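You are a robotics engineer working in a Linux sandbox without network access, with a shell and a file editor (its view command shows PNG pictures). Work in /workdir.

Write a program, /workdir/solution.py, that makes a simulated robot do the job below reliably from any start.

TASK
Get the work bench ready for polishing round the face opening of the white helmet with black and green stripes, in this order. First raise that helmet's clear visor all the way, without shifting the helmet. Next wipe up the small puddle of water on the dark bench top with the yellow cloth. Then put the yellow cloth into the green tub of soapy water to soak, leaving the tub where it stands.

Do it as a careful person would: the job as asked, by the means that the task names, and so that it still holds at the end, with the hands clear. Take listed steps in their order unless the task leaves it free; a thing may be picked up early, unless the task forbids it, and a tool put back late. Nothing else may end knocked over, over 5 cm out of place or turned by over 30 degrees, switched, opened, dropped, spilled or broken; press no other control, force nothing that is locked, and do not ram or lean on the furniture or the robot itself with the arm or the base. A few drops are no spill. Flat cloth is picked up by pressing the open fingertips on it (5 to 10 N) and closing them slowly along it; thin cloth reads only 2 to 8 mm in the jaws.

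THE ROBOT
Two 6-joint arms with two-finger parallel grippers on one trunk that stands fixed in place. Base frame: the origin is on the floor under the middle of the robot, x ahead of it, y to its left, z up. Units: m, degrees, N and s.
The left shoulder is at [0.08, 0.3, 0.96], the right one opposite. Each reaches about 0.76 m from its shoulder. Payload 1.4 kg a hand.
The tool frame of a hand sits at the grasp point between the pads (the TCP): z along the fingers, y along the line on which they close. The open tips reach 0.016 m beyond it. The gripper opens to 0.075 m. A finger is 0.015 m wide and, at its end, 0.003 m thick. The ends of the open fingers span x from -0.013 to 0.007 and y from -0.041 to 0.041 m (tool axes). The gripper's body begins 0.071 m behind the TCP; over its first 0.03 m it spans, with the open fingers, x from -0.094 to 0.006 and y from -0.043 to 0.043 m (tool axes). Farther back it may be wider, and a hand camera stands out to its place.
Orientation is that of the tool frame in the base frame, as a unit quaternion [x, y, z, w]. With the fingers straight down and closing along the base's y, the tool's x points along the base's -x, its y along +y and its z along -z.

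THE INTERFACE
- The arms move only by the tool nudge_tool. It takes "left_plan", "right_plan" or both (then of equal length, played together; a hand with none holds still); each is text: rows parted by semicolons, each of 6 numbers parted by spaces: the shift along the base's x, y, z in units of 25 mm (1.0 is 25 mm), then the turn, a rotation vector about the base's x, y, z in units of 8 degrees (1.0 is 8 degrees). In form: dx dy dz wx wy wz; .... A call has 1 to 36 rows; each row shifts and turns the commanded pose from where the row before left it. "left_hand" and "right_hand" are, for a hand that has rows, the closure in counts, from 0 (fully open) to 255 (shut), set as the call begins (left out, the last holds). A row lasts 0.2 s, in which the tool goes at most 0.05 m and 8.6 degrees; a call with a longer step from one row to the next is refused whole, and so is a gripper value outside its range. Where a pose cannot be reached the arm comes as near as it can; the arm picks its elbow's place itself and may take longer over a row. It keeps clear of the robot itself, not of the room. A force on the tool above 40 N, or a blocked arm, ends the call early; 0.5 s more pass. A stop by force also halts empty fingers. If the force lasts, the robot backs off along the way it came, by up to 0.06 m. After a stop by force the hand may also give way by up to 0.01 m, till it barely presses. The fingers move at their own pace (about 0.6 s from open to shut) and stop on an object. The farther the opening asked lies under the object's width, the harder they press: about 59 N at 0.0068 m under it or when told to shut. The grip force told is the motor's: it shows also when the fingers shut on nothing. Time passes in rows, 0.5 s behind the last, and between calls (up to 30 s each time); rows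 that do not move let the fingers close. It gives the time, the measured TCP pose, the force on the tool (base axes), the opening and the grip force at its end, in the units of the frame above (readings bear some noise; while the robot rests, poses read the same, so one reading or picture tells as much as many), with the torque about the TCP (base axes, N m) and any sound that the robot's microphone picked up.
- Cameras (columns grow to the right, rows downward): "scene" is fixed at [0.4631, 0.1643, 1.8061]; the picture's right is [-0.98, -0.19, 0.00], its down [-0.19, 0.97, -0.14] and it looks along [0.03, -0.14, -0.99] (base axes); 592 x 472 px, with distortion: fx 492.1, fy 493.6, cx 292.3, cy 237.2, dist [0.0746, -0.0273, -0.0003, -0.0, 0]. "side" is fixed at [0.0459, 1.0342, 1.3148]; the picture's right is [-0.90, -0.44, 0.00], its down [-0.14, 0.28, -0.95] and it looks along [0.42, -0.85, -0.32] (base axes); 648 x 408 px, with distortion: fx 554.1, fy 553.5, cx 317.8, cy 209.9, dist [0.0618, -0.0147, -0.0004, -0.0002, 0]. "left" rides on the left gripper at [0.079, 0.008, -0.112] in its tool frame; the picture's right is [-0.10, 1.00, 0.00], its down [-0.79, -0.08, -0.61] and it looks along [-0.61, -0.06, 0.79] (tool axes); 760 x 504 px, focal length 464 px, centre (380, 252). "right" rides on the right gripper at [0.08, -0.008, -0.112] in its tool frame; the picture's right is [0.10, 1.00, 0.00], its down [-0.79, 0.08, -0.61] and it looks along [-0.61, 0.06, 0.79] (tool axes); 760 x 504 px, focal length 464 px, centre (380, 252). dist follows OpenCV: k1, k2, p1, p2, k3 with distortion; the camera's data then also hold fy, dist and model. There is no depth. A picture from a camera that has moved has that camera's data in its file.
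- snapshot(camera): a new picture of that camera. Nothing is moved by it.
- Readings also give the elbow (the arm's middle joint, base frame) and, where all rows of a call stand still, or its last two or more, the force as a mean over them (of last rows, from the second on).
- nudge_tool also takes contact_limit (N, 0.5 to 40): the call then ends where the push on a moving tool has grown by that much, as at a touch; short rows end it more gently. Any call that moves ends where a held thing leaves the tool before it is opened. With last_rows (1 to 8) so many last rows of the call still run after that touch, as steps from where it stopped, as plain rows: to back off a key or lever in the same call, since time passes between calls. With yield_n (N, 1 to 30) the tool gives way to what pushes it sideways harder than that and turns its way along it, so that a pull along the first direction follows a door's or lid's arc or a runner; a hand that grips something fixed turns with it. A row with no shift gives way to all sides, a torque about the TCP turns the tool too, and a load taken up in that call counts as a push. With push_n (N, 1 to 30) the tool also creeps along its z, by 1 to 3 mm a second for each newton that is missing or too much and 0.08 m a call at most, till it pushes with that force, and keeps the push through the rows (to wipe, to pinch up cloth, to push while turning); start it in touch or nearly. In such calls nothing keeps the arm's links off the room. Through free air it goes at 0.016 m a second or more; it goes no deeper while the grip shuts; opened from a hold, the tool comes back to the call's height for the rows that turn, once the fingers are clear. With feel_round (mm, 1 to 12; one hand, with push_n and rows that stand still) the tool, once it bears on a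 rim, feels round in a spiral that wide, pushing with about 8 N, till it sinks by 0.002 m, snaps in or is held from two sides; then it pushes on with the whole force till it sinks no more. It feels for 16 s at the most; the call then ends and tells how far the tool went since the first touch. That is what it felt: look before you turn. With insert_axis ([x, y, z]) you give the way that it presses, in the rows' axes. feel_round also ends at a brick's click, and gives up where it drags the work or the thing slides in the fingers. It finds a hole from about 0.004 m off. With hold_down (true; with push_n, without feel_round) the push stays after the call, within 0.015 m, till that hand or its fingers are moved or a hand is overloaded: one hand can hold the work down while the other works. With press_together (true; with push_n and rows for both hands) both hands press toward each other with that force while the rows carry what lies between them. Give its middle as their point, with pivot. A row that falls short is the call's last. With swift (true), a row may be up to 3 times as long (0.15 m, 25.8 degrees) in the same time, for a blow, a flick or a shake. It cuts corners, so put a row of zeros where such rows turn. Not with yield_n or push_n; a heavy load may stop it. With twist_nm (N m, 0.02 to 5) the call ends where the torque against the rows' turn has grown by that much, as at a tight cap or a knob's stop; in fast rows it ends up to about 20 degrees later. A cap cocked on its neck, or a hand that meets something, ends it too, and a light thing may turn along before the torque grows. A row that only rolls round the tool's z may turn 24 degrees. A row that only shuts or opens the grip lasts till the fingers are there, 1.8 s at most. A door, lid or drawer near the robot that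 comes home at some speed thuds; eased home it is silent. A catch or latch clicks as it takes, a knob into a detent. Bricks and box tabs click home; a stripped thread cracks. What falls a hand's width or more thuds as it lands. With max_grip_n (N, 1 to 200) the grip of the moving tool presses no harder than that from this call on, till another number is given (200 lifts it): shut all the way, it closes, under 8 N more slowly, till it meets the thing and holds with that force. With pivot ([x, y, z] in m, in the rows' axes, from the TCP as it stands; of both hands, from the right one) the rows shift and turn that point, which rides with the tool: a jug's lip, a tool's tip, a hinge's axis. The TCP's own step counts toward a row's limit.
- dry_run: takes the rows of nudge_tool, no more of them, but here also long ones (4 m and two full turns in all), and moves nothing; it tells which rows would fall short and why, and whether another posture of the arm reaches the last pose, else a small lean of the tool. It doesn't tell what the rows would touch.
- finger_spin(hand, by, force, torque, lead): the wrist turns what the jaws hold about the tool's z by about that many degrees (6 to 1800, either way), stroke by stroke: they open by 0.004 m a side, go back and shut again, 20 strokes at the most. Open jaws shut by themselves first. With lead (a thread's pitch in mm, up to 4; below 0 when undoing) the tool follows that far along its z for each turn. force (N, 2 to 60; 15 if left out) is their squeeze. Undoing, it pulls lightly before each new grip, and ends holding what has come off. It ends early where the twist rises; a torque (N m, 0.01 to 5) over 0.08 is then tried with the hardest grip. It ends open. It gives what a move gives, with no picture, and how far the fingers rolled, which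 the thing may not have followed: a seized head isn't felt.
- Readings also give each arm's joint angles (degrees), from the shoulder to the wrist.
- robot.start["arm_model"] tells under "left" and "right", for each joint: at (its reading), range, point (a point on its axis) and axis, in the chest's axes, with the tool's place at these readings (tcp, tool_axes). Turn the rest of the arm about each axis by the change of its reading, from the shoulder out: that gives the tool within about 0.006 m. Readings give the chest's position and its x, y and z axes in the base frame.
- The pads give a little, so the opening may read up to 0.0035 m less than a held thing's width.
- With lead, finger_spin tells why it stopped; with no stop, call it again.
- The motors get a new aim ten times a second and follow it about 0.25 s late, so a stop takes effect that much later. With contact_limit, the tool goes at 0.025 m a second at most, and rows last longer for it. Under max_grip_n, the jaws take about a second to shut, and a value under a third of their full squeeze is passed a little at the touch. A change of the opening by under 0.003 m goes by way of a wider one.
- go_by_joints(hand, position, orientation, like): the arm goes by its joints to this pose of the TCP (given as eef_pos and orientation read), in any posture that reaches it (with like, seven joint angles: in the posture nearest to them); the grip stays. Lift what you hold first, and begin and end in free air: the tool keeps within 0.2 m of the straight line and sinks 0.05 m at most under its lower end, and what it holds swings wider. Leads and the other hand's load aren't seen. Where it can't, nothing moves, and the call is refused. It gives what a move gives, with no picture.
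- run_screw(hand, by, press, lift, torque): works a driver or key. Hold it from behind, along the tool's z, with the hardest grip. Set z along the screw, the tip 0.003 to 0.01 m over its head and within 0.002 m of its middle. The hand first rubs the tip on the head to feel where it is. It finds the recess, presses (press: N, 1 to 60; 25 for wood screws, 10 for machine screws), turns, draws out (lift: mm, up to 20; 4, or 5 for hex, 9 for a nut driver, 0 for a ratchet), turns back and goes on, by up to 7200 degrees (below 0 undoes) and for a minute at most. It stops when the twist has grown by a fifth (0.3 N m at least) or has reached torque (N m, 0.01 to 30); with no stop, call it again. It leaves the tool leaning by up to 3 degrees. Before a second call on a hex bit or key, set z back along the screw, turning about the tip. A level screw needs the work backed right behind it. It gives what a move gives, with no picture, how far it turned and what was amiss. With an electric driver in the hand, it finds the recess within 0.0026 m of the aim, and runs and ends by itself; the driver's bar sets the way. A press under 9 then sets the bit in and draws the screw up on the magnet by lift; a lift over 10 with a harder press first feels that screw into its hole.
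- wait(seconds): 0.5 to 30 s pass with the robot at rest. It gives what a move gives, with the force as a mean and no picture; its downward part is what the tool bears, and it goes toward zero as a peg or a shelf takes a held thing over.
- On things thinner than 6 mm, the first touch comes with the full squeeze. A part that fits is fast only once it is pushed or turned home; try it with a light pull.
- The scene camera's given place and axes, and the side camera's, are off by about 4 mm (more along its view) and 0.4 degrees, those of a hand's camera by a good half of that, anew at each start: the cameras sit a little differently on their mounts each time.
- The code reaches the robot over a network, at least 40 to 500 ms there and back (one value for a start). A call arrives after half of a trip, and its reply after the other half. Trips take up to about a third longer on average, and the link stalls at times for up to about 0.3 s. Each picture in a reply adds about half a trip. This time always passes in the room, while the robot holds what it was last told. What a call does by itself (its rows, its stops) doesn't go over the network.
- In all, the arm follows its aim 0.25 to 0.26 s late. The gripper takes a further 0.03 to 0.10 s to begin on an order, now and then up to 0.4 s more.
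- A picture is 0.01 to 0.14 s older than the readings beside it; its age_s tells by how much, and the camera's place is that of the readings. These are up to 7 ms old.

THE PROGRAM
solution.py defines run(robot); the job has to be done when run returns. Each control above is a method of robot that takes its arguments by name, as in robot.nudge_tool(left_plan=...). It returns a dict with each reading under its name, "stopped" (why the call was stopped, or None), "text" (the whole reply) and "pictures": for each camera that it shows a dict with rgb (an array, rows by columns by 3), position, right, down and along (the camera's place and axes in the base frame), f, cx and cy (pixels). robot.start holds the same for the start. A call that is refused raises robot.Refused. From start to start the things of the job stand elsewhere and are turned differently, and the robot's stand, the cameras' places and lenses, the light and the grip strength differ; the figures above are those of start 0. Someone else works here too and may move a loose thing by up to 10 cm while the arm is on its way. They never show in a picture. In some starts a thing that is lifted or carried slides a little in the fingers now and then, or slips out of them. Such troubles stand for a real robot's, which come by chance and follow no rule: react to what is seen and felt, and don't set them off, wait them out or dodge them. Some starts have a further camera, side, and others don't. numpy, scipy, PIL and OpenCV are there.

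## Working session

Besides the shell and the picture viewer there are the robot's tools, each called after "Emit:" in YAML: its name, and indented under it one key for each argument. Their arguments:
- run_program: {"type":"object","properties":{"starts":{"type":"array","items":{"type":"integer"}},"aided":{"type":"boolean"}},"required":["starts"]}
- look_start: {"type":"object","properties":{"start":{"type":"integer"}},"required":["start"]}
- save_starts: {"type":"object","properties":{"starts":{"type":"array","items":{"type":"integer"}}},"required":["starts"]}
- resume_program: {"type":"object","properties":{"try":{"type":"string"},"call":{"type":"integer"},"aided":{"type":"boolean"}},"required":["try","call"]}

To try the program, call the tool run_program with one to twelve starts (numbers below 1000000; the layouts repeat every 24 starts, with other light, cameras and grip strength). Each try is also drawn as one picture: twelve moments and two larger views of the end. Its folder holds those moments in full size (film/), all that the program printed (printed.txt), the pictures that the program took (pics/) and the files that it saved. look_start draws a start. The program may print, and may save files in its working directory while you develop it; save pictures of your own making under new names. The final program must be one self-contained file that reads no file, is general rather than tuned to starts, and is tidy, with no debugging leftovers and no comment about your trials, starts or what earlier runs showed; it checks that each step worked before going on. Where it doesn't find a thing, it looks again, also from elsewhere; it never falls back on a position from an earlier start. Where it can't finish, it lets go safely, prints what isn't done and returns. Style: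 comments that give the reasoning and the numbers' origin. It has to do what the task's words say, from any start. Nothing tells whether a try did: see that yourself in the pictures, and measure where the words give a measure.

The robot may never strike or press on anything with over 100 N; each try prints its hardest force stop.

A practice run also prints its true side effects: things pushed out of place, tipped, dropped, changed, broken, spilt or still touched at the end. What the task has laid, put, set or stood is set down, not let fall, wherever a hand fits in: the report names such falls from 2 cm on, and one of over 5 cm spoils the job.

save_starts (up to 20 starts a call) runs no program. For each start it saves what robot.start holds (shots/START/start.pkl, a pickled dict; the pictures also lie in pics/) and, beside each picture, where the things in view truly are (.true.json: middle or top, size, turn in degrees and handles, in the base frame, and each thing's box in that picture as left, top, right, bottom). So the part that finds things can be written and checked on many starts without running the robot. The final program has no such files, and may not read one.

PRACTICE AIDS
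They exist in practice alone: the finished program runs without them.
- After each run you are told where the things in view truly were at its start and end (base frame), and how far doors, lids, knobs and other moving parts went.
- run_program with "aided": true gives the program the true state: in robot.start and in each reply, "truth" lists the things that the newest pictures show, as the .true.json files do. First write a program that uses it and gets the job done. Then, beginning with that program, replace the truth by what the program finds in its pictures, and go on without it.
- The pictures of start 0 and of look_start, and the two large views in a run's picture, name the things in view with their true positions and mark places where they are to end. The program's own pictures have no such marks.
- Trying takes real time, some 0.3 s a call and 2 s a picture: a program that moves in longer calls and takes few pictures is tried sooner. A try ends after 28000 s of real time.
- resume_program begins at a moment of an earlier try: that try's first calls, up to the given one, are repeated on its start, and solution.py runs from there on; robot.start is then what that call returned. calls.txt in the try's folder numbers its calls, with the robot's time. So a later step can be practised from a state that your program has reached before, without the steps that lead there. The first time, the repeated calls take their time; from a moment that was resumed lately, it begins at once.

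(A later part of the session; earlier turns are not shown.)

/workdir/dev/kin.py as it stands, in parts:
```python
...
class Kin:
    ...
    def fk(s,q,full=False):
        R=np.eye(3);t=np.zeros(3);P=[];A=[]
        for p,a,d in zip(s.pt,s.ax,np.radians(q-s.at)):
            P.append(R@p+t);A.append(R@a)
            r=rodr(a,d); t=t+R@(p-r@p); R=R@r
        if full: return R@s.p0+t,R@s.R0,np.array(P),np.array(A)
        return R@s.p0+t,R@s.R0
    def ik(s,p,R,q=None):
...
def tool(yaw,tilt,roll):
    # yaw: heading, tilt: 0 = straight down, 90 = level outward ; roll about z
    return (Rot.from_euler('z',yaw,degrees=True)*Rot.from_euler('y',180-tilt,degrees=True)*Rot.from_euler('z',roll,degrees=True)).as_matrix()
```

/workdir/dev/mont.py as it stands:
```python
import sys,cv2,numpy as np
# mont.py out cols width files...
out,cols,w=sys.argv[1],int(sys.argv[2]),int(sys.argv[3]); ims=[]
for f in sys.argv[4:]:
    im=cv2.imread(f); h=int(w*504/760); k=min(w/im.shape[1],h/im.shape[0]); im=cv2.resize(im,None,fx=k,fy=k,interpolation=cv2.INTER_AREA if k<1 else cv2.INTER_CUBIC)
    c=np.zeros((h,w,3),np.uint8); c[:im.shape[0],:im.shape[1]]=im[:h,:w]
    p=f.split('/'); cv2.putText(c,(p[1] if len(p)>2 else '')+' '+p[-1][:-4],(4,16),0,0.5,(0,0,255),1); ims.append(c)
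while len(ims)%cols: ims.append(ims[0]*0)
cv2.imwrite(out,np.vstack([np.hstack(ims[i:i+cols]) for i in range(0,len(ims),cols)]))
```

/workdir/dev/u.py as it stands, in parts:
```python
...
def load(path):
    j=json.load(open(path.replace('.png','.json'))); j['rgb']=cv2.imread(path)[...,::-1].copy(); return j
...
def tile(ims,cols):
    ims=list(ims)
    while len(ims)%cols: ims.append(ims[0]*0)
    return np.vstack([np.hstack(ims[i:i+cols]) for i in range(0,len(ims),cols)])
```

```bash
cd /workdir/dev; cat > t3.py <<'E'
from u import *; from kin import *
for run in ['006_start0','006_start8']:
    log=pickle.load(open(f'../runs/{run}/log.pkl','rb')); K=Kin(log[0][2],'left')
    D=[];T=[];S=[];E=[];T2=[];FK=[];Q=[]; qp=K.at
    for cp,cR,r,r2 in log[1:]:
        q=np.array(r2['left_joint angles'])[K.k]; p,R,P,A=K.fk(q,True)
        pm=np.array(r2['left_eef_pos']);Rm=Rot.from_quat(r2['left_orientation']).as_matrix()
        FK.append(np.r_[(p-pm)*1000,Rot.from_matrix(R@Rm.T).as_rotvec(degrees=True)])
        J=np.vstack([np.cross(A,p-P).T,A.T])
        qc,e=K.ik(cp,cR,q); qm,e=K.ik(pm,Rm,q)
        D.append(qc-qm); T.append(J.T@np.r_[r['left_force'],r['left_wrist_torque']]); T2.append(J.T@np.r_[r2['left_force'],r2['left_wrist_torque']]); S.append(q-qp); qp=q; E.append((pm-cp)*1000); Q.append(q)
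    D,T,S,E,T2,FK,Q=map(np.array,(D,T,S,E,T2,FK,Q))
    print(run,'fk err',FK.std(0),'pos err',E.mean(0),E.std(0))
    for j in range(6):
        A=np.c_[T[:,j],np.ones(len(T))]; c=np.linalg.lstsq(A,D[:,j],rcond=None)[0]
        big=np.abs(S[:,j])>3
        print(j,'deg/Nm',c,'res',(A@c-D[:,j]).std().round(2),'tot',D[:,j].std().round(2),'lag+',D[big&(S[:,j]>0),j].mean().round(2),D[big&(S[:,j]>0),j].std().round(2),'lag-',D[big&(S[:,j]<0),j].mean().round(2),D[big&(S[:,j]<0),j].std().round(2),'tau',T[big&(S[:,j]>0),j].mean().round(2),T[big&(S[:,j]<0),j].mean().round(2),'noise',(T-T2)[:,j].std().round(3))
    if run.endswith('0'): print(np.c_[S[:14,1:4],D[:14,1:4],T2[:14,1:4]].round(2))
E
python3 t3.py; cd ..; P=runs/006_start0/pics; ls $P/*.png | tail -5;  python3 dev/mont.py dev/z.png 2 760 $(ls $P/*_side.png | tail -n 3) $(ls $P/*_left.png | tail -n 1)
```

```text
006_start0 fk err [0.195  0.2575 0.3139 0.045  0.0639 0.0513] pos err [ 0.1916  0.8946 -1.517 ] [1.8588 1.7837 3.1334]
0 deg/Nm [-0.3171  0.1654] res 0.28 tot 0.31 lag+ 0.42 0.27 lag- 0.05 0.28 tau -0.24 0.12 noise 0.321
1 deg/Nm [ 0.2077 -0.182 ] res 0.58 tot 0.6 lag+ 0.35 0.47 lag- -0.42 0.29 tau 0.2 -0.28 noise 0.344
2 deg/Nm [-0.2534 -0.0758] res 0.46 tot 0.59 lag+ 0.34 0.31 lag- -0.52 0.49 tau -1.26 0.75 noise 0.714
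3 deg/Nm [ 0.151  -0.0332] res 0.4 tot 0.43 lag+ 0.29 0.3 lag- -0.32 0.38 tau 0.19 -0.43 noise 0.485
4 deg/Nm [0.1414 0.1271] res 0.38 tot 0.38 lag+ 0.42 0.34 lag- 0.14 0.41 tau -0.02 0.04 noise 0.132
5 deg/Nm [-0.4383  0.1484] res 0.34 tot 0.35 lag+ 0.46 0.16 lag- -0.08 0.19 tau 0.02 0.03 noise 0.077
[[ -1.6   -9.97  12.54  -0.78  -0.37   0.23   0.65   0.33  -0.22]
 [ -4.5    4.8  -24.8   -0.64   0.34  -0.31  -0.18  -1.14  -0.95]
 [ -8.5   14.5  -42.4   -0.5    0.76  -0.55  -0.66  -1.42  -0.82]
 [ -0.4    2.    -0.7   -1.11   0.74  -0.53  -0.24  -1.42  -0.88]
 [-23.5    8.9   35.1   -0.39  -0.1    0.33   0.33   0.14  -0.07]
 [ 12.6   -1.9  -20.9    0.62  -0.91   0.01   0.3    1.42   0.96]
 [  1.8    0.    -2.7    0.47   0.26   0.02  -0.82  -0.75  -0.29]
 [  9.   -28.2   27.7    0.44  -0.5    0.28   0.67   1.69   1.21]
 [ -5.9    4.2   27.9   -0.75   0.28   0.13   0.13  -0.41  -0.53]
 [ -1.6    4.    -2.2   -0.61   0.1    0.05  -0.63  -1.52  -0.89]
 [-14.1   37.6  -73.7   -0.75   0.43  -0.28   0.11  -0.67  -0.38]
 [ 25.1  -30.4   16.1    0.39   0.46  -0.28  -0.79  -0.81  -0.37]
 [ -0.7    3.8   -1.1   -1.38   0.39  -0.16   0.38  -0.99  -0.71]
 [ 28.7  -60.    62.     0.52  -0.44   0.29   0.99   1.81   1.71]]
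006_start8 fk err [0.1747 0.2647 0.3242 0.0515 0.0668 0.0532] pos err [ 0.3478  1.0216 -1.387 ] [1.9733 1.7463 2.9063]
0 deg/Nm [-0.2805  0.2235] res 0.31 tot 0.34 lag+ 0.52 0.26 lag- 0.08 0.33 tau -0.26 0.28 noise 0.345
1 deg/Nm [ 0.244  -0.1781] res 0.52 tot 0.55 lag+ 0.34 0.4 lag- -0.37 0.28 tau 0.43 -0.25 noise 0.368
2 deg/Nm [-0.2352 -0.0827] res 0.39 tot 0.55 lag+ 0.28 0.3 lag- -0.49 0.45 tau -1.38 1.46 noise 0.707
3 deg/Nm [0.1042 0.0691] res 0.37 tot 0.39 lag+ 0.38 0.22 lag- -0.19 0.37 tau 0.65 -0.41 noise 0.484
4 deg/Nm [-0.1351  0.2245] res 0.45 tot 0.45 lag+ 0.62 0.4 lag- 0.13 0.53 tau -0.02 0.0 noise 0.135
5 deg/Nm [-0.471  0.33 ] res 0.39 tot 0.4 lag+ 0.68 0.2 lag- 0.02 0.27 tau -0.0 0.04 noise 0.073
runs/006_start0/pics/133_side.png
runs/006_start0/pics/134_left.png
runs/006_start0/pics/138_side.png
runs/006_start0/pics/141_side.png
runs/006_start0/pics/142_left.png
```

View /workdir/dev/z.png

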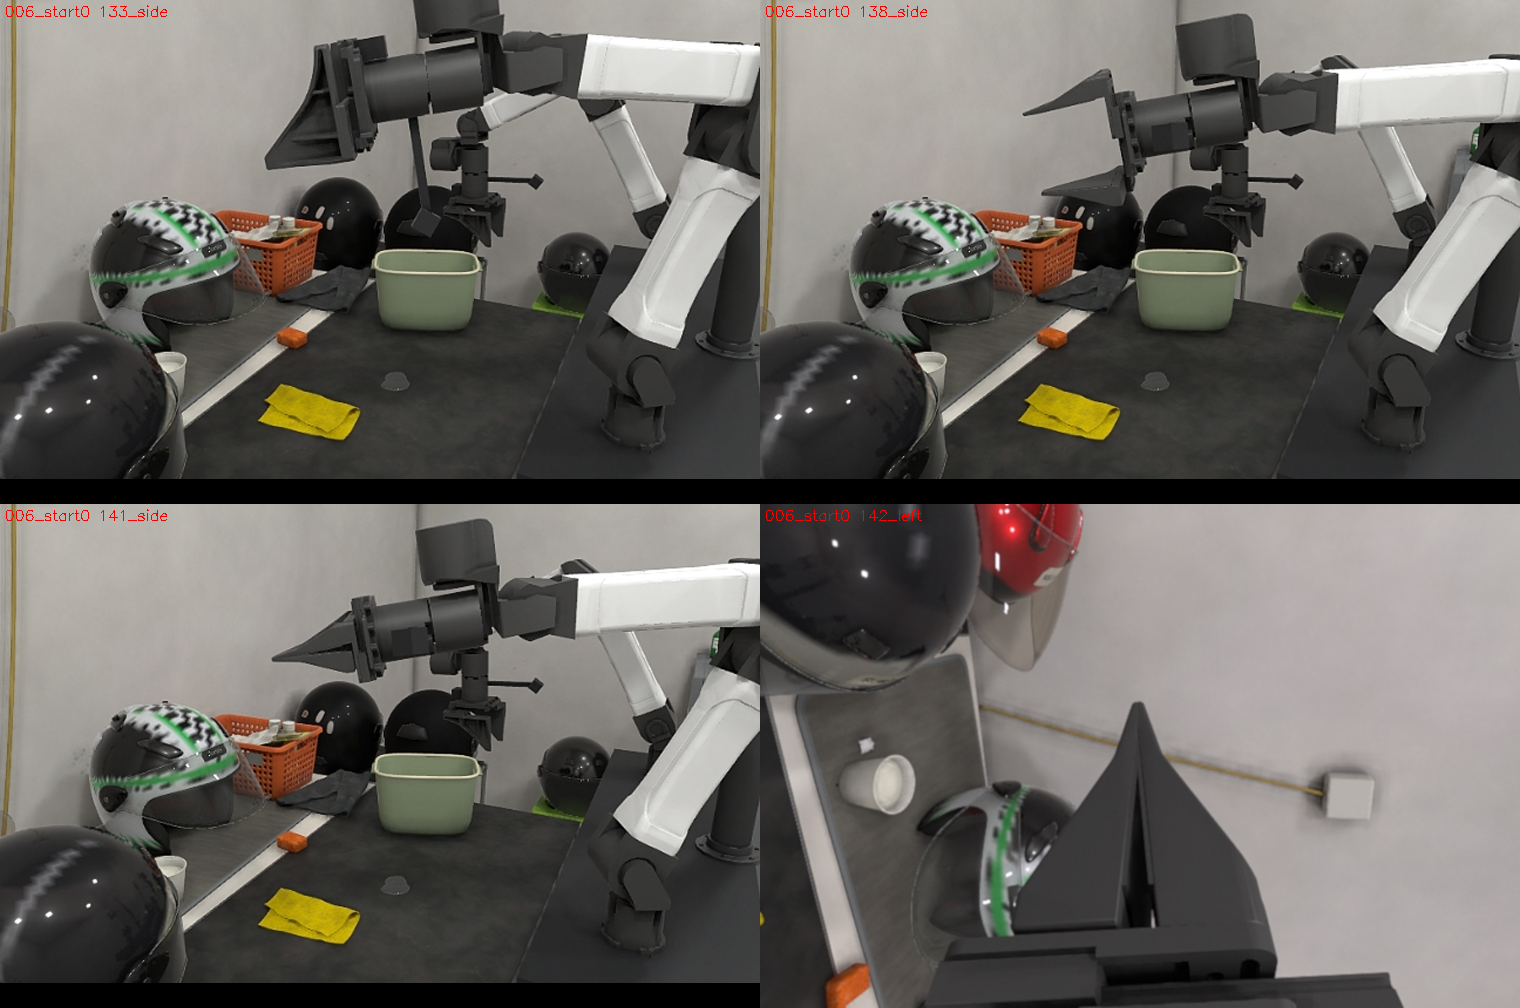

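```bash
cd /workdir; cat > dev/base.py <<'E'

class Arm:
    def __init__(s,robot,hand):
        s.robot=robot; s.hand=hand; s.last=robot.start; s.kin=Kin(robot.start,hand)
        s.cp,s.cR=s.pose()
    def pose(s):
        return np.array(s.last[s.hand+'_eef_pos']),Rot.from_quat(s.last[s.hand+'_orientation']).as_matrix()
    def report(s,tag):
        p,R=s.pose()
        print(tag,s.hand[0],'t',s.last['clock'],'at',p.round(4),'err',((p-s.cp)*1000).round(1),Rot.from_matrix(R@s.cR.T).as_rotvec(degrees=True).round(1),'F',s.last[s.hand+'_force'],'gap',s.last[s.hand+'_finger_gap'],s.last[s.hand+'_grasp_force'],s.last['stopped'] or '',[l for l in s.last['text'].split('\n') if not l.startswith(('left','right','chest','clock'))] or '')
    def path(s,poses,grip=None,step=0.03,turn=7.0,rest=0,tag='',**kw):
        rows=[];p0,R0=s.cp,s.cR
        for p,R in poses:
            p=np.array(p,float)
            w=Rot.from_matrix(R@R0.T).as_rotvec(degrees=True)
            n=max(1,int(np.ceil(max(np.linalg.norm(p-p0)/step,np.linalg.norm(w)/turn))))
            rows+=[np.r_[(p-p0)/0.025,w/8]/n]*n; p0,R0=p,R
        rows+=[np.zeros(6)]*rest
        for i in range(0,len(rows),36):
            a={s.hand+'_plan':';'.join(' '.join('%.4f'%v for v in r) for r in rows[i:i+36])}
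            if grip is not None: a[s.hand+'_hand']=grip
            s.last=s.robot.nudge_tool(**a,**kw)
            if s.last['stopped']: break
        s.cp,s.cR=p0,R0; s.report(tag)
        if 'push_n' in kw or s.last['stopped']: s.cp=np.r_[s.cp[:2],s.pose()[0][2]]
        return s.last
    def go(s,p,R=None,**kw):
        return s.path([(p,s.cR if R is None else R)],**kw)
    def joints(s,p,R):
        s.last=s.robot.go_by_joints(hand=s.hand,position=[float(x) for x in p],orientation=[float(x) for x in Rot.from_matrix(R).as_quat()],like=s.last[s.hand+'_joint angles'])
        s.cp,s.cR=np.array(p,float),R; s.report('joints')
def truth(r,name):
    for t in r.get('truth',[]):
        if t['name']==name: return t
E
cat > dev/e3.py <<'E'
def run(robot):
    np.set_printoptions(suppress=True,linewidth=160)
    L=Arm(robot,'left')
    def snap(*cams):
        for c in cams: r=robot.snapshot(camera=c)
        t=truth(r,'yellow polishing cloth')
        print('   ',t and (t['centre'],t['top_z'],[c[2] for c in t['corners']]))
    c=np.array(truth(robot.start,'yellow polishing cloth')['centre']); tub=np.array(truth(robot.start,'green tub')['centre'])
    R=tool(0,0,-85)
    L.go(c+[0,0,.13],R)
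    L.go(c+[0,0,.028],R)
    L.go(L.cp,rest=10,push_n=7,tag='press'); snap('left','side')
    L.go(L.cp,rest=8,push_n=7,grip=255,max_grip_n=40,tag='close'); snap('left','side')
    L.go(c+[0,0,.10],R); L.joints(L.cp,L.cR); snap('left','side','scene')
    w=np.array([0.432,0.146,0.75])
    R=tool(-20,0,0)
    L.go(w+[0,0.0,.11],R); snap('left','side')
    L.go(w+[0,0.0,.03],R,step=.015); snap('left','side')
    L.go(L.cp,rest=8,push_n=4,tag='press'); snap('left','side')
    L.go(w+[0,0.1,.11],R); L.joints(L.cp,L.cR); snap('left','side','scene')
    L.go(w+[0.04,0.0,.03],R,step=.015)
    L.go(L.cp,rest=8,push_n=4,tag='press'); snap('left','side')
    p=L.cp
    L.path([(p+[-.08,0,0],R)],step=.01,push_n=4,tag='wipe'); snap('left','side')
    L.path([(p+[0,0,0],R)],step=.01,push_n=4,tag='wipe'); snap('left','side')
    L.go(L.cp+[0,0.05,.11],R); L.joints(L.cp,L.cR); snap('left','side','scene')
    L.go(p+[0,0.0,.22],tool(-20,20,0));
    R=tool(-45,40,0)
    L.go(tub+[0,0,.15],R); snap('left','side','scene')
    R=tool(-45,25,0)
    L.go(tub+[0,0,.02],R,step=.015); snap('left','side','scene')
    L.go(L.cp,R,grip=130,rest=4); snap('left','side')
    R=tool(-45,35,0)
    L.go(tub+[0,0,.13],R); snap('left','side','scene')
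    L.go([.4,.3,1.0],tool(0,10,0)); snap('left','side','scene')
E
cat dev/kin.py dev/base.py dev/e3.py > solution.py
```

```text
(no output)
```

Emit:
run_program:
  starts: [0]
  aided: true

```text
start 0: the program ran to its end; ended at 76 s after 62 calls; force stops 0; side effects: helmet white visor was not taken as far as it goes; picture: runs/007_start0/film.png
truly, at the start (base frame, m): white helmet visor middle [0.794, 0.165, 0.887], turned to 19.8 degrees (shut 0.0, open 75.0); yellow polishing cloth middle [0.513, 0.293, 0.753]; green tub middle [0.475, -0.095, 0.814], turned -67.0 degrees; grey helmet visor middle [0.638, 0.543, 0.86], turned to -0.0 degrees (shut 0.0, open 75.0); orange applicator sponge middle [0.662, 0.108, 0.762]; paper cup middle [0.747, 0.349, 0.781], turned -68.0 degrees; grey buffing cloth middle [0.717, -0.154, 0.759]; chin strap ring middle [0.701, 0.495, 0.755], turned -90.0 degrees; tissue scrap middle [0.774, 0.392, 0.754]; black and yellow helmet middle [0.478, -0.409, 0.483], turned 180.0 degrees; matt black helmet middle [0.67, -0.627, 0.764], turned 0.0 degrees; grey helmet middle [0.638, 0.629, 0.879], turned 0.0 degrees; black and yellow helmet visor middle [0.478, -0.315, 0.453], turned to -0.0 degrees (shut 0.0, open 75.0)
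truly, at the end (base frame, m): white helmet visor middle [0.794, 0.165, 0.887], turned to 19.8 degrees (shut 0.0, open 75.0); yellow polishing cloth middle [0.491, -0.11, 0.778]; green tub middle [0.475, -0.095, 0.814], turned -67.0 degrees; grey helmet visor middle [0.638, 0.543, 0.86], turned to -0.0 degrees (shut 0.0, open 75.0); grey buffing cloth middle [0.717, -0.154, 0.759]; orange applicator sponge middle [0.662, 0.108, 0.762]; paper cup middle [0.747, 0.349, 0.781], turned -68.0 degrees; black and yellow helmet middle [0.478, -0.409, 0.483], turned 180.0 degrees; matt black helmet middle [0.67, -0.627, 0.764], turned 0.0 degrees; black and yellow helmet visor middle [0.478, -0.315, 0.453], turned to -0.0 degrees (shut 0.0, open 75.0); chin strap ring middle [0.701, 0.495, 0.755], turned -90.0 degrees; grey helmet middle [0.638, 0.629, 0.879], turned 0.0 degrees
truly, parts that move: white helmet visor turns from 0 (shut) to 75 (open) degrees: 19.8 at the start, 19.8 to 19.8 on the way, 19.8 at the end; grey helmet visor turns from 0 (shut) to 75 (open) degrees: -0 at the start, -0 to -0 on the way, -0 at the end; black and yellow helmet visor turns from 0 (shut) to 75 (open) degrees: -0 at the start, -0 to -0 on the way, -0 at the end
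0.3, 0.5, 2.7] gap 0.0031 36.2  
    ([0.441, 0.142, 0.766], 0.793, [0.754, 0.761, 0.751, 0.756])
press l t 30.2 at [0.4363 0.145  0.7687] err [  4.3  -1.  -11.3] [-0.5 -0.8  0.5] F [0.0, 0.2, 4.8] gap 0.0031 35.8  
    ([0.442, 0.141, 0.758], 0.78, [0.753, 0.755, 0.751, 0.751])
 l t 33.1 at [0.4287 0.245  0.8409] err [ -3.3  -1.  -19.1] [0.1 1.1 0.4] F [-0.2, -0.6, -2.5] gap 0.0031 36.0  
joints l t 34.2 at [0.4285 0.2455 0.8533] err [-3.5 -0.5 -6.7] [0.1 1.1 0.4] F [0.4, -0.5, -2.2] gap 0.0031 36.2  
    ([0.432, 0.241, 0.818], 0.859, [0.821, 0.82, 0.778, 0.79])
 l t 38.4 at [0.4727 0.1483 0.7841] err [0.7 2.3 4.1] [-0.3 -0.2  0.2] F [-6.7, 3.5, 1.7] gap 0.0031 36.3  
press l t 41.0 at [0.4752 0.147  0.7688] err [  3.2   1.  -11.2] [-0.5 -0.6  0.2] F [-0.2, 1.8, 4.9] gap 0.0031 35.6  
    ([0.476, 0.157, 0.757], 0.776, [0.755, 0.753, 0.761, 0.767])
wipe l t 44.7 at [0.4253 0.1405 0.7673] err [33.3 -5.5 -1.5] [-1.9 -6.7  0.2] F [6.8, 0.2, 9.1] gap 0.0031 36.2  
    ([0.432, 0.151, 0.757], 0.778, [0.758, 0.753, 0.763, 0.765])
wipe l t 48.3 at [0.4661 0.1445 0.7684] err [-5.9 -1.5 -0.4] [-0.2  0.8  0.2] F [-8.7, 2.8, 6.9] gap 0.0031 35.5  
    ([0.467, 0.153, 0.756], 0.775, [0.76, 0.752, 0.762, 0.765])
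 l t 51.2 at [0.4679 0.1945 0.8523] err [ -4.1  -1.5 -26.1] [-0.1  1.3  0.3] F [-3.4, -0.1, -2.5] gap 0.0031 35.8  
joints l t 52.3 at [0.4687 0.1944 0.8694] err [-3.3 -1.6 -9. ] [-0.1  1.4  0.3] F [0.4, -0.8, -2.3] gap 0.0031 36.6  
    ([0.471, 0.191, 0.835], 0.875, [0.829, 0.817, 0.79, 0.818])
 l t 55.7 at [0.4724 0.1472 0.9848] err [ 0.4  1.2 -4. ] [-0.1  0.7  0.1] F [6.6, -1.4, 1.7] gap 0.0031 35.7  
 l t 58.3 at [ 0.4739 -0.0916  0.9655] err [-1.1  3.4  1.5] [0.  0.3 0.7] F [1.2, -0.8, 1.6] gap 0.003 35.8  
    ([0.489, -0.109, 0.941], 0.994, [0.959, 0.941, 0.94, 0.939])
 l t 62.5 at [ 0.4764 -0.0946  0.8391] err [1.4 0.4 5.1] [-0.4 -0.3  0.4] F [-9.6, 8.4, -1.9] gap 0.003 36.0  
    ([0.489, -0.106, 0.81], 0.858, [0.82, 0.82, 0.809, 0.818])
 l t 66.0 at [ 0.4763 -0.0949  0.8392] err [1.3 0.1 5.2] [-0.4 -0.3  0.4] F [-4.2, 4.9, -0.1] gap 0.0371 0.0  
    ([0.491, -0.11, 0.778], 0.82, [0.782, 0.76, 0.773, 0.786])
 l t 68.9 at [ 0.4757 -0.0932  0.9348] err [ 0.7  1.8 -9.2] [0.8 0.8 0.3] F [5.5, -5.3, 0.6] gap 0.0371 0.0  
    ([0.491, -0.11, 0.778], 0.82, [0.782, 0.76, 0.773, 0.786])
 l t 74.1 at [0.3977 0.2966 0.9946] err [-2.3 -3.4 -5.4] [-0.   0.7  0.1] F [1.8, -0.5, -0.9] gap 0.0371 0.0  
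    ([0.491, -0.11, 0.778], 0.82, [0.782, 0.76, 0.773, 0.786])
```

```bash
cd /workdir; d=$(ls -d runs/* | tail -1); echo $d; head -16 $d/printed.txt; P=$d/pics;  python3 dev/mont.py dev/z.png 4 480 $(ls $P/*_left.png | tail -n +2); cat > dev/crop.py <<'E'
import sys,cv2,numpy as np
from u import tile
out,cols,k,x0,y0,x1,y1=sys.argv[1],int(sys.argv[2]),float(sys.argv[3]),*map(int,sys.argv[4:8]); ims=[]
for f in sys.argv[8:]:
    im=cv2.resize(cv2.imread(f)[y0:y1,x0:x1],None,fx=k,fy=k,interpolation=cv2.INTER_CUBIC); im=(255*(im/255.)**.7).astype(np.uint8); cv2.putText(im,f.split('/')[-1][:-4],(4,16),0,0.5,(0,0,255),1); ims.append(im)
cv2.imwrite(out,tile(ims,cols))
E
python3 dev/crop.py dev/z2.png 5 1.7 200 170 420 390 $(ls $P/*_side.png | tail -n +2)
```

```text
runs/007_start0
 l t 3.5 at [0.5117 0.2913 0.8854] err [-1.3 -1.7  2.4] [ 0.1 -0.4 -0.4] F [-9.9, -1.8, -1.6] gap 0.075 0.0  
 l t 5.1 at [0.5155 0.2925 0.7873] err [ 2.5 -0.5  6.3] [ 0.1 -0.8 -0.4] F [0.1, -0.6, 2.2] gap 0.075 0.0  
press l t 8.2 at [0.5154 0.2922 0.7689] err [  2.4  -0.8 -12.1] [ 0.1 -0.7 -0.4] F [-0.7, 0.0, 7.7] gap 0.075 0.1  
    ([0.513, 0.293, 0.752], 0.764, [0.754, 0.755, 0.753, 0.757])
close l t 14.4 at [0.519  0.2905 0.7677] err [ 6.  -2.5 -1.2] [-1.  -1.7 -0.3] F [-2.7, -0.2, 9.4] gap 0.0031 35.9  
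    ([0.527, 0.29, 0.755], 0.774, [0.753, 0.756, 0.753, 0.767])
 l t 16.9 at [0.5107 0.2911 0.8182] err [ -2.3  -1.9 -34.8] [-0.8  0.7 -0.1] F [-3.1, -0.6, -2.1] gap 0.0031 36.4  
joints l t 18.0 at [0.5106 0.291  0.8451] err [-2.4 -2.  -7.9] [-0.7  0.9 -0.1] F [1.7, -0.7, -2.5] gap 0.0031 36.1  
    ([0.512, 0.292, 0.809], 0.85, [0.774, 0.786, 0.778, 0.792])
 l t 23.5 at [0.4316 0.148  0.8538] err [-0.4  2.  -6.2] [0.1 0.8 0.7] F [-0.6, 0.5, -1.1] gap 0.0031 35.6  
    ([0.436, 0.145, 0.819], 0.859, [0.786, 0.802, 0.777, 0.792])
 l t 26.6 at [0.4351 0.1459 0.7853] err [ 3.1 -0.1  5.3] [-0.5 -0.7  0.5] F [0.3, 0.5, 2.7] gap 0.0031 36.2  
    ([0.441, 0.142, 0.766], 0.793, [0.754, 0.761, 0.751, 0.756])
press l t 30.2 at [0.4363 0.145  0.7687] err [  4.3  -1.  -11.3] [-0.5 -0.8  0.5] F [0.0, 0.2, 4.8] gap 0.0031 35.8  
    ([0.442, 0.141, 0.758], 0.78, [0.753, 0.755, 0.751, 0.751])
 l t 33.1 at [0.4287 0.245  0.8409] err [ -3.3  -1.  -19.1] [0.1 1.1 0.4] F [-0.2, -0.6, -2.5] gap 0.0031 36.0  
```

View /workdir/dev/z.png

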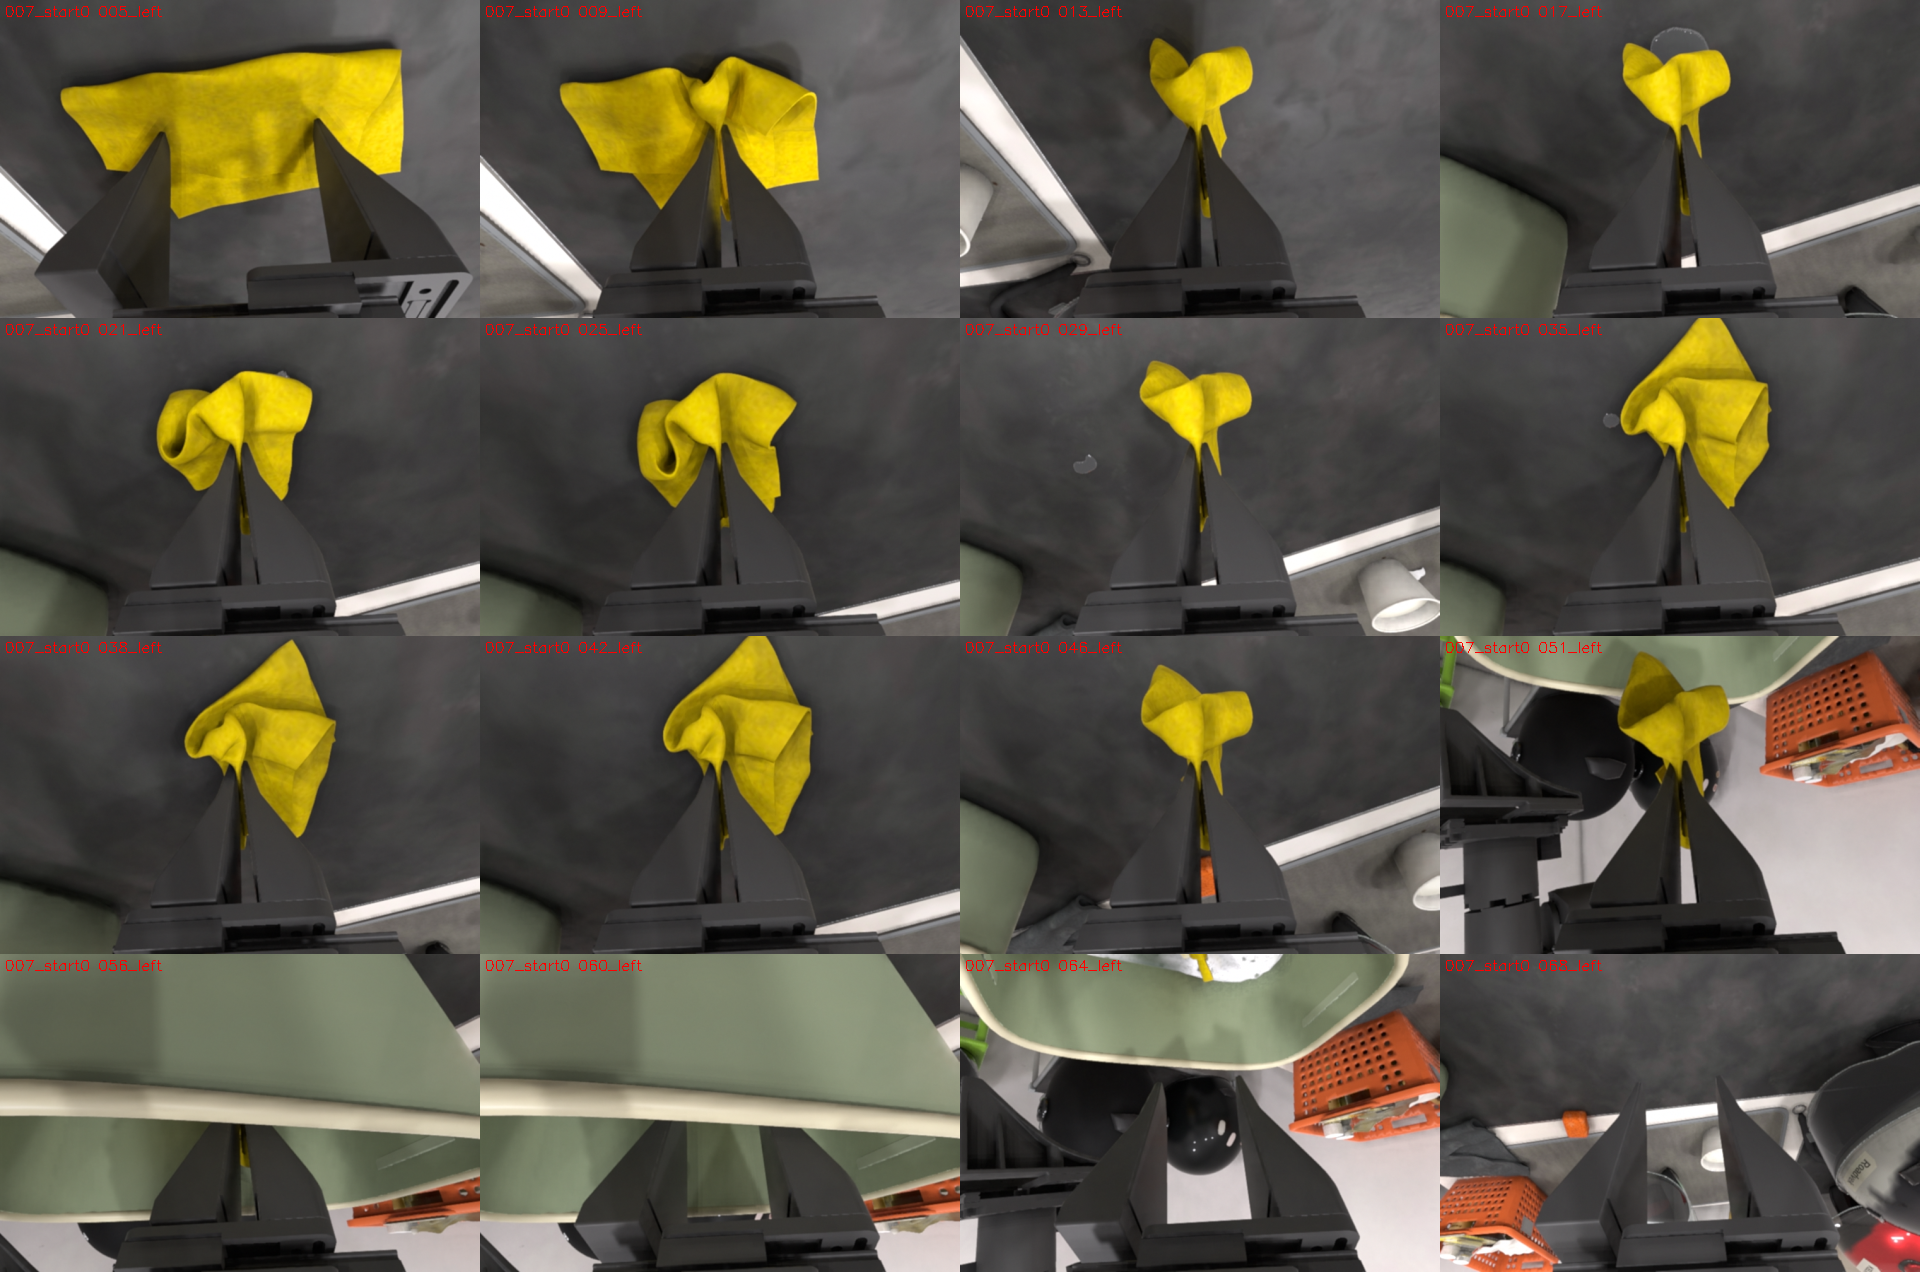

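View /workdir/dev/z2.png

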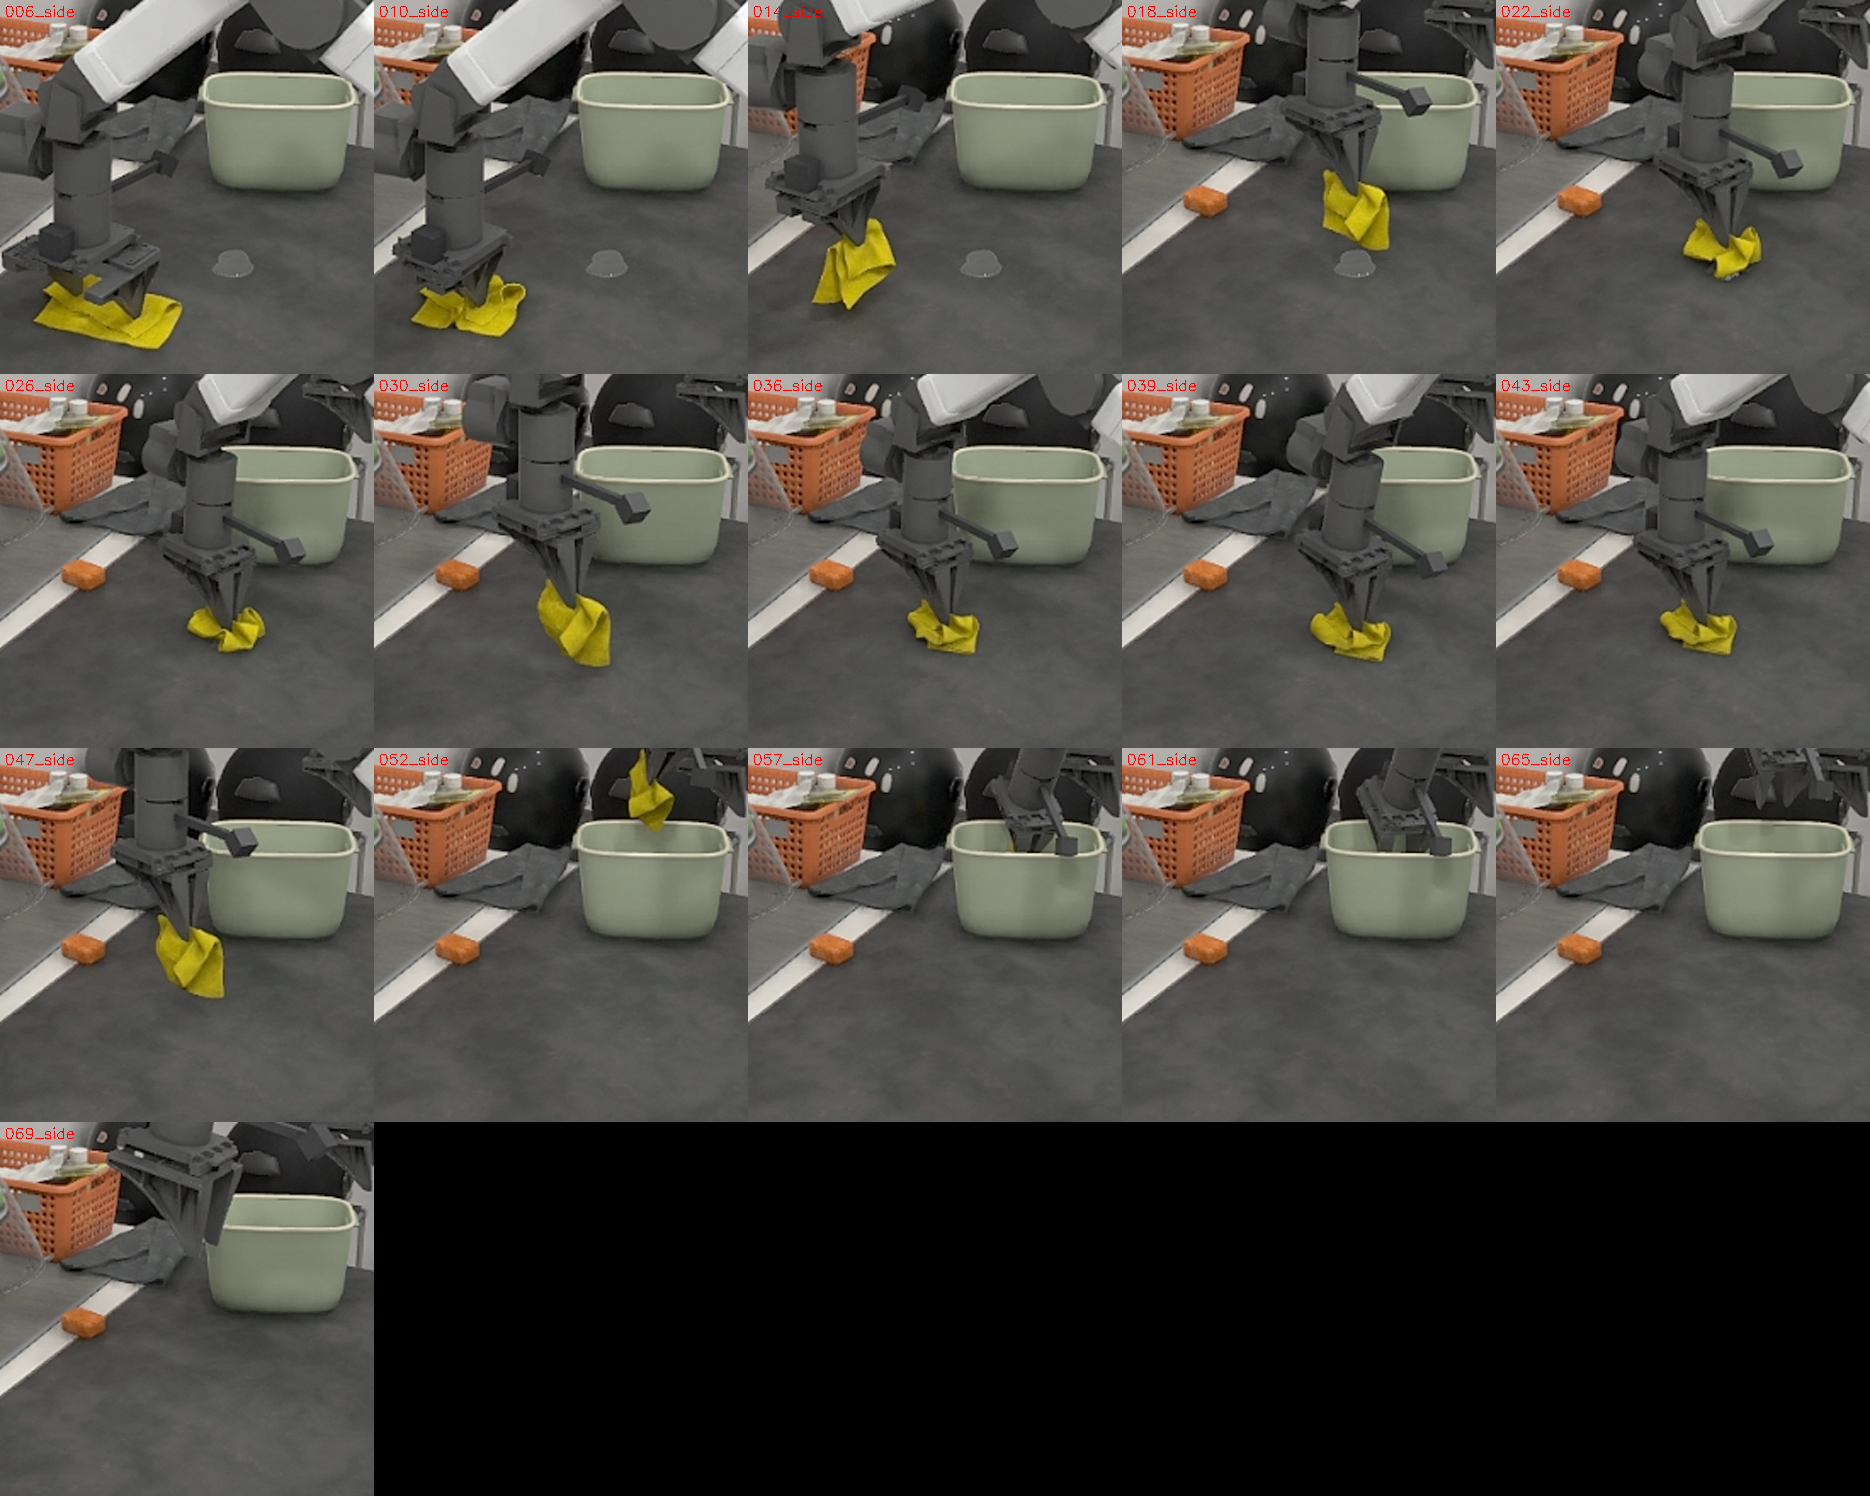

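```bash
cd /workdir; cat > dev/e5.py <<'E'
def run(robot):
    np.set_printoptions(suppress=True,linewidth=160)
    L=Arm(robot,'left'); log=[]; rng=np.random.default_rng(int(robot.start['pictures']['scene']['f']*10))
    v=truth(robot.start,'white helmet visor'); piv=np.array(v['pivot']); hy=180-2.3 if v['axis'][1]>.9 else 222.7
    H=Rot.from_euler('z',hy,degrees=True).as_matrix()
    def snap(tag,cam='left'):
        r=robot.snapshot(camera=cam); v=truth(r,'white helmet visor'); h=truth(r,'white helmet')
        log.append(dict(tag=tag,cam=cam,pic=r['pictures'][cam],visor=v,helmet=h,pose=L.pose(),cmd=(L.cp,L.cR),q=L.last['left_joint angles'],hy=hy,piv0=piv))
        print('    ',tag,v and (v['now'],v['pivot']),h and (h['centre'],h['yaw'],h['tilt']))
    W=lambda p:piv+H@np.array(p)
    def aim(campos,target,roll):
        # put the camera at campos, looking at target
        d=target-campos; d/=np.linalg.norm(d); best=None
        along=np.array([-.61,-.06,.79])
        from scipy.optimize import least_squares
        x=least_squares(lambda x: tool(x[0],x[1],roll)@along-d,[hy-180,50]).x
        R=tool(x[0],x[1],roll); return campos-R@[.079,.008,-.112],R
    def tour(tag,views):
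        for c,t,roll in views:
            p,R=aim(W(c),W(t),roll); q,e=L.kin.ik(p,R,np.array(L.last['left_joint angles'])[L.kin.k])
            if e>1e-3: print('skip',c); continue
            q0=np.array(L.last['left_joint angles'])[L.kin.k]
            L.path([L.kin.fk(q0+(q-q0)*t) for t in np.linspace(0,1,5)[1:]],grip=rng.choice([0,255]).item() if roll else 0,step=.04,turn=8); snap(tag)
    L.go(L.cp+[0,0,.09])
    views=[([.45,-.05,.25],[.05,0,.07],0),([.36,0,.3],[.05,0,.07],0),([.42,.14,.2],[.05,0,.07],0),([.42,-.15,.2],[.05,0,.07],0),([.45,0,.1],[.05,0,.08],0)]
    tour('before',views)
    sign=-1 if hy>200 or piv[1]>.1 and piv[0]>.88 else (1 if piv[1]<.1 else -1)
    R=tool(hy-180-12,70,90*sign)
    def at(angle,depth,below=0.):
        el=np.radians(angle-29.4); e=np.array([np.cos(el),0,np.sin(el)]); t=np.array([-e[2],0,e[0]])
        return W(.205*e-(below+.006)*t)+R[:,2]*(depth-.016)
    L.go(W([.36,-.03,.1]),R,grip=255); snap('far')
    L.go(at(19.8,-.04,.016),R); snap('pre')
    L.go(at(19.8,.022,.016),R,step=.015); snap('in')
    prev=15
    for a in (30,45,60,68,71,73,75,76.5,78):
        A=np.linspace(prev,a,int((a-prev)/2.5)+2)[1:]; prev=a
        L.path([(at(x,.024-max(0,x-68)*.0012),R) for x in A],step=.02); snap('lift%g'%a)
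    L.go(L.cp-[0,0,.015],R,step=.01); snap('down')
    L.go(L.cp-R[:,2]*.05,R); snap('back')
    L.go(L.cp-R[:,2]*.05-[0,0,.03],R); snap('back2')
    L.go(W([.36,-.03,.15]),R); snap('far2')
    tour('after',views); snap('end','scene'); snap('end','side')
    pickle.dump(log,open('log.pkl','wb'))
E
cat dev/kin.py dev/base.py dev/e5.py > solution.py
```

```text
(no output)
```

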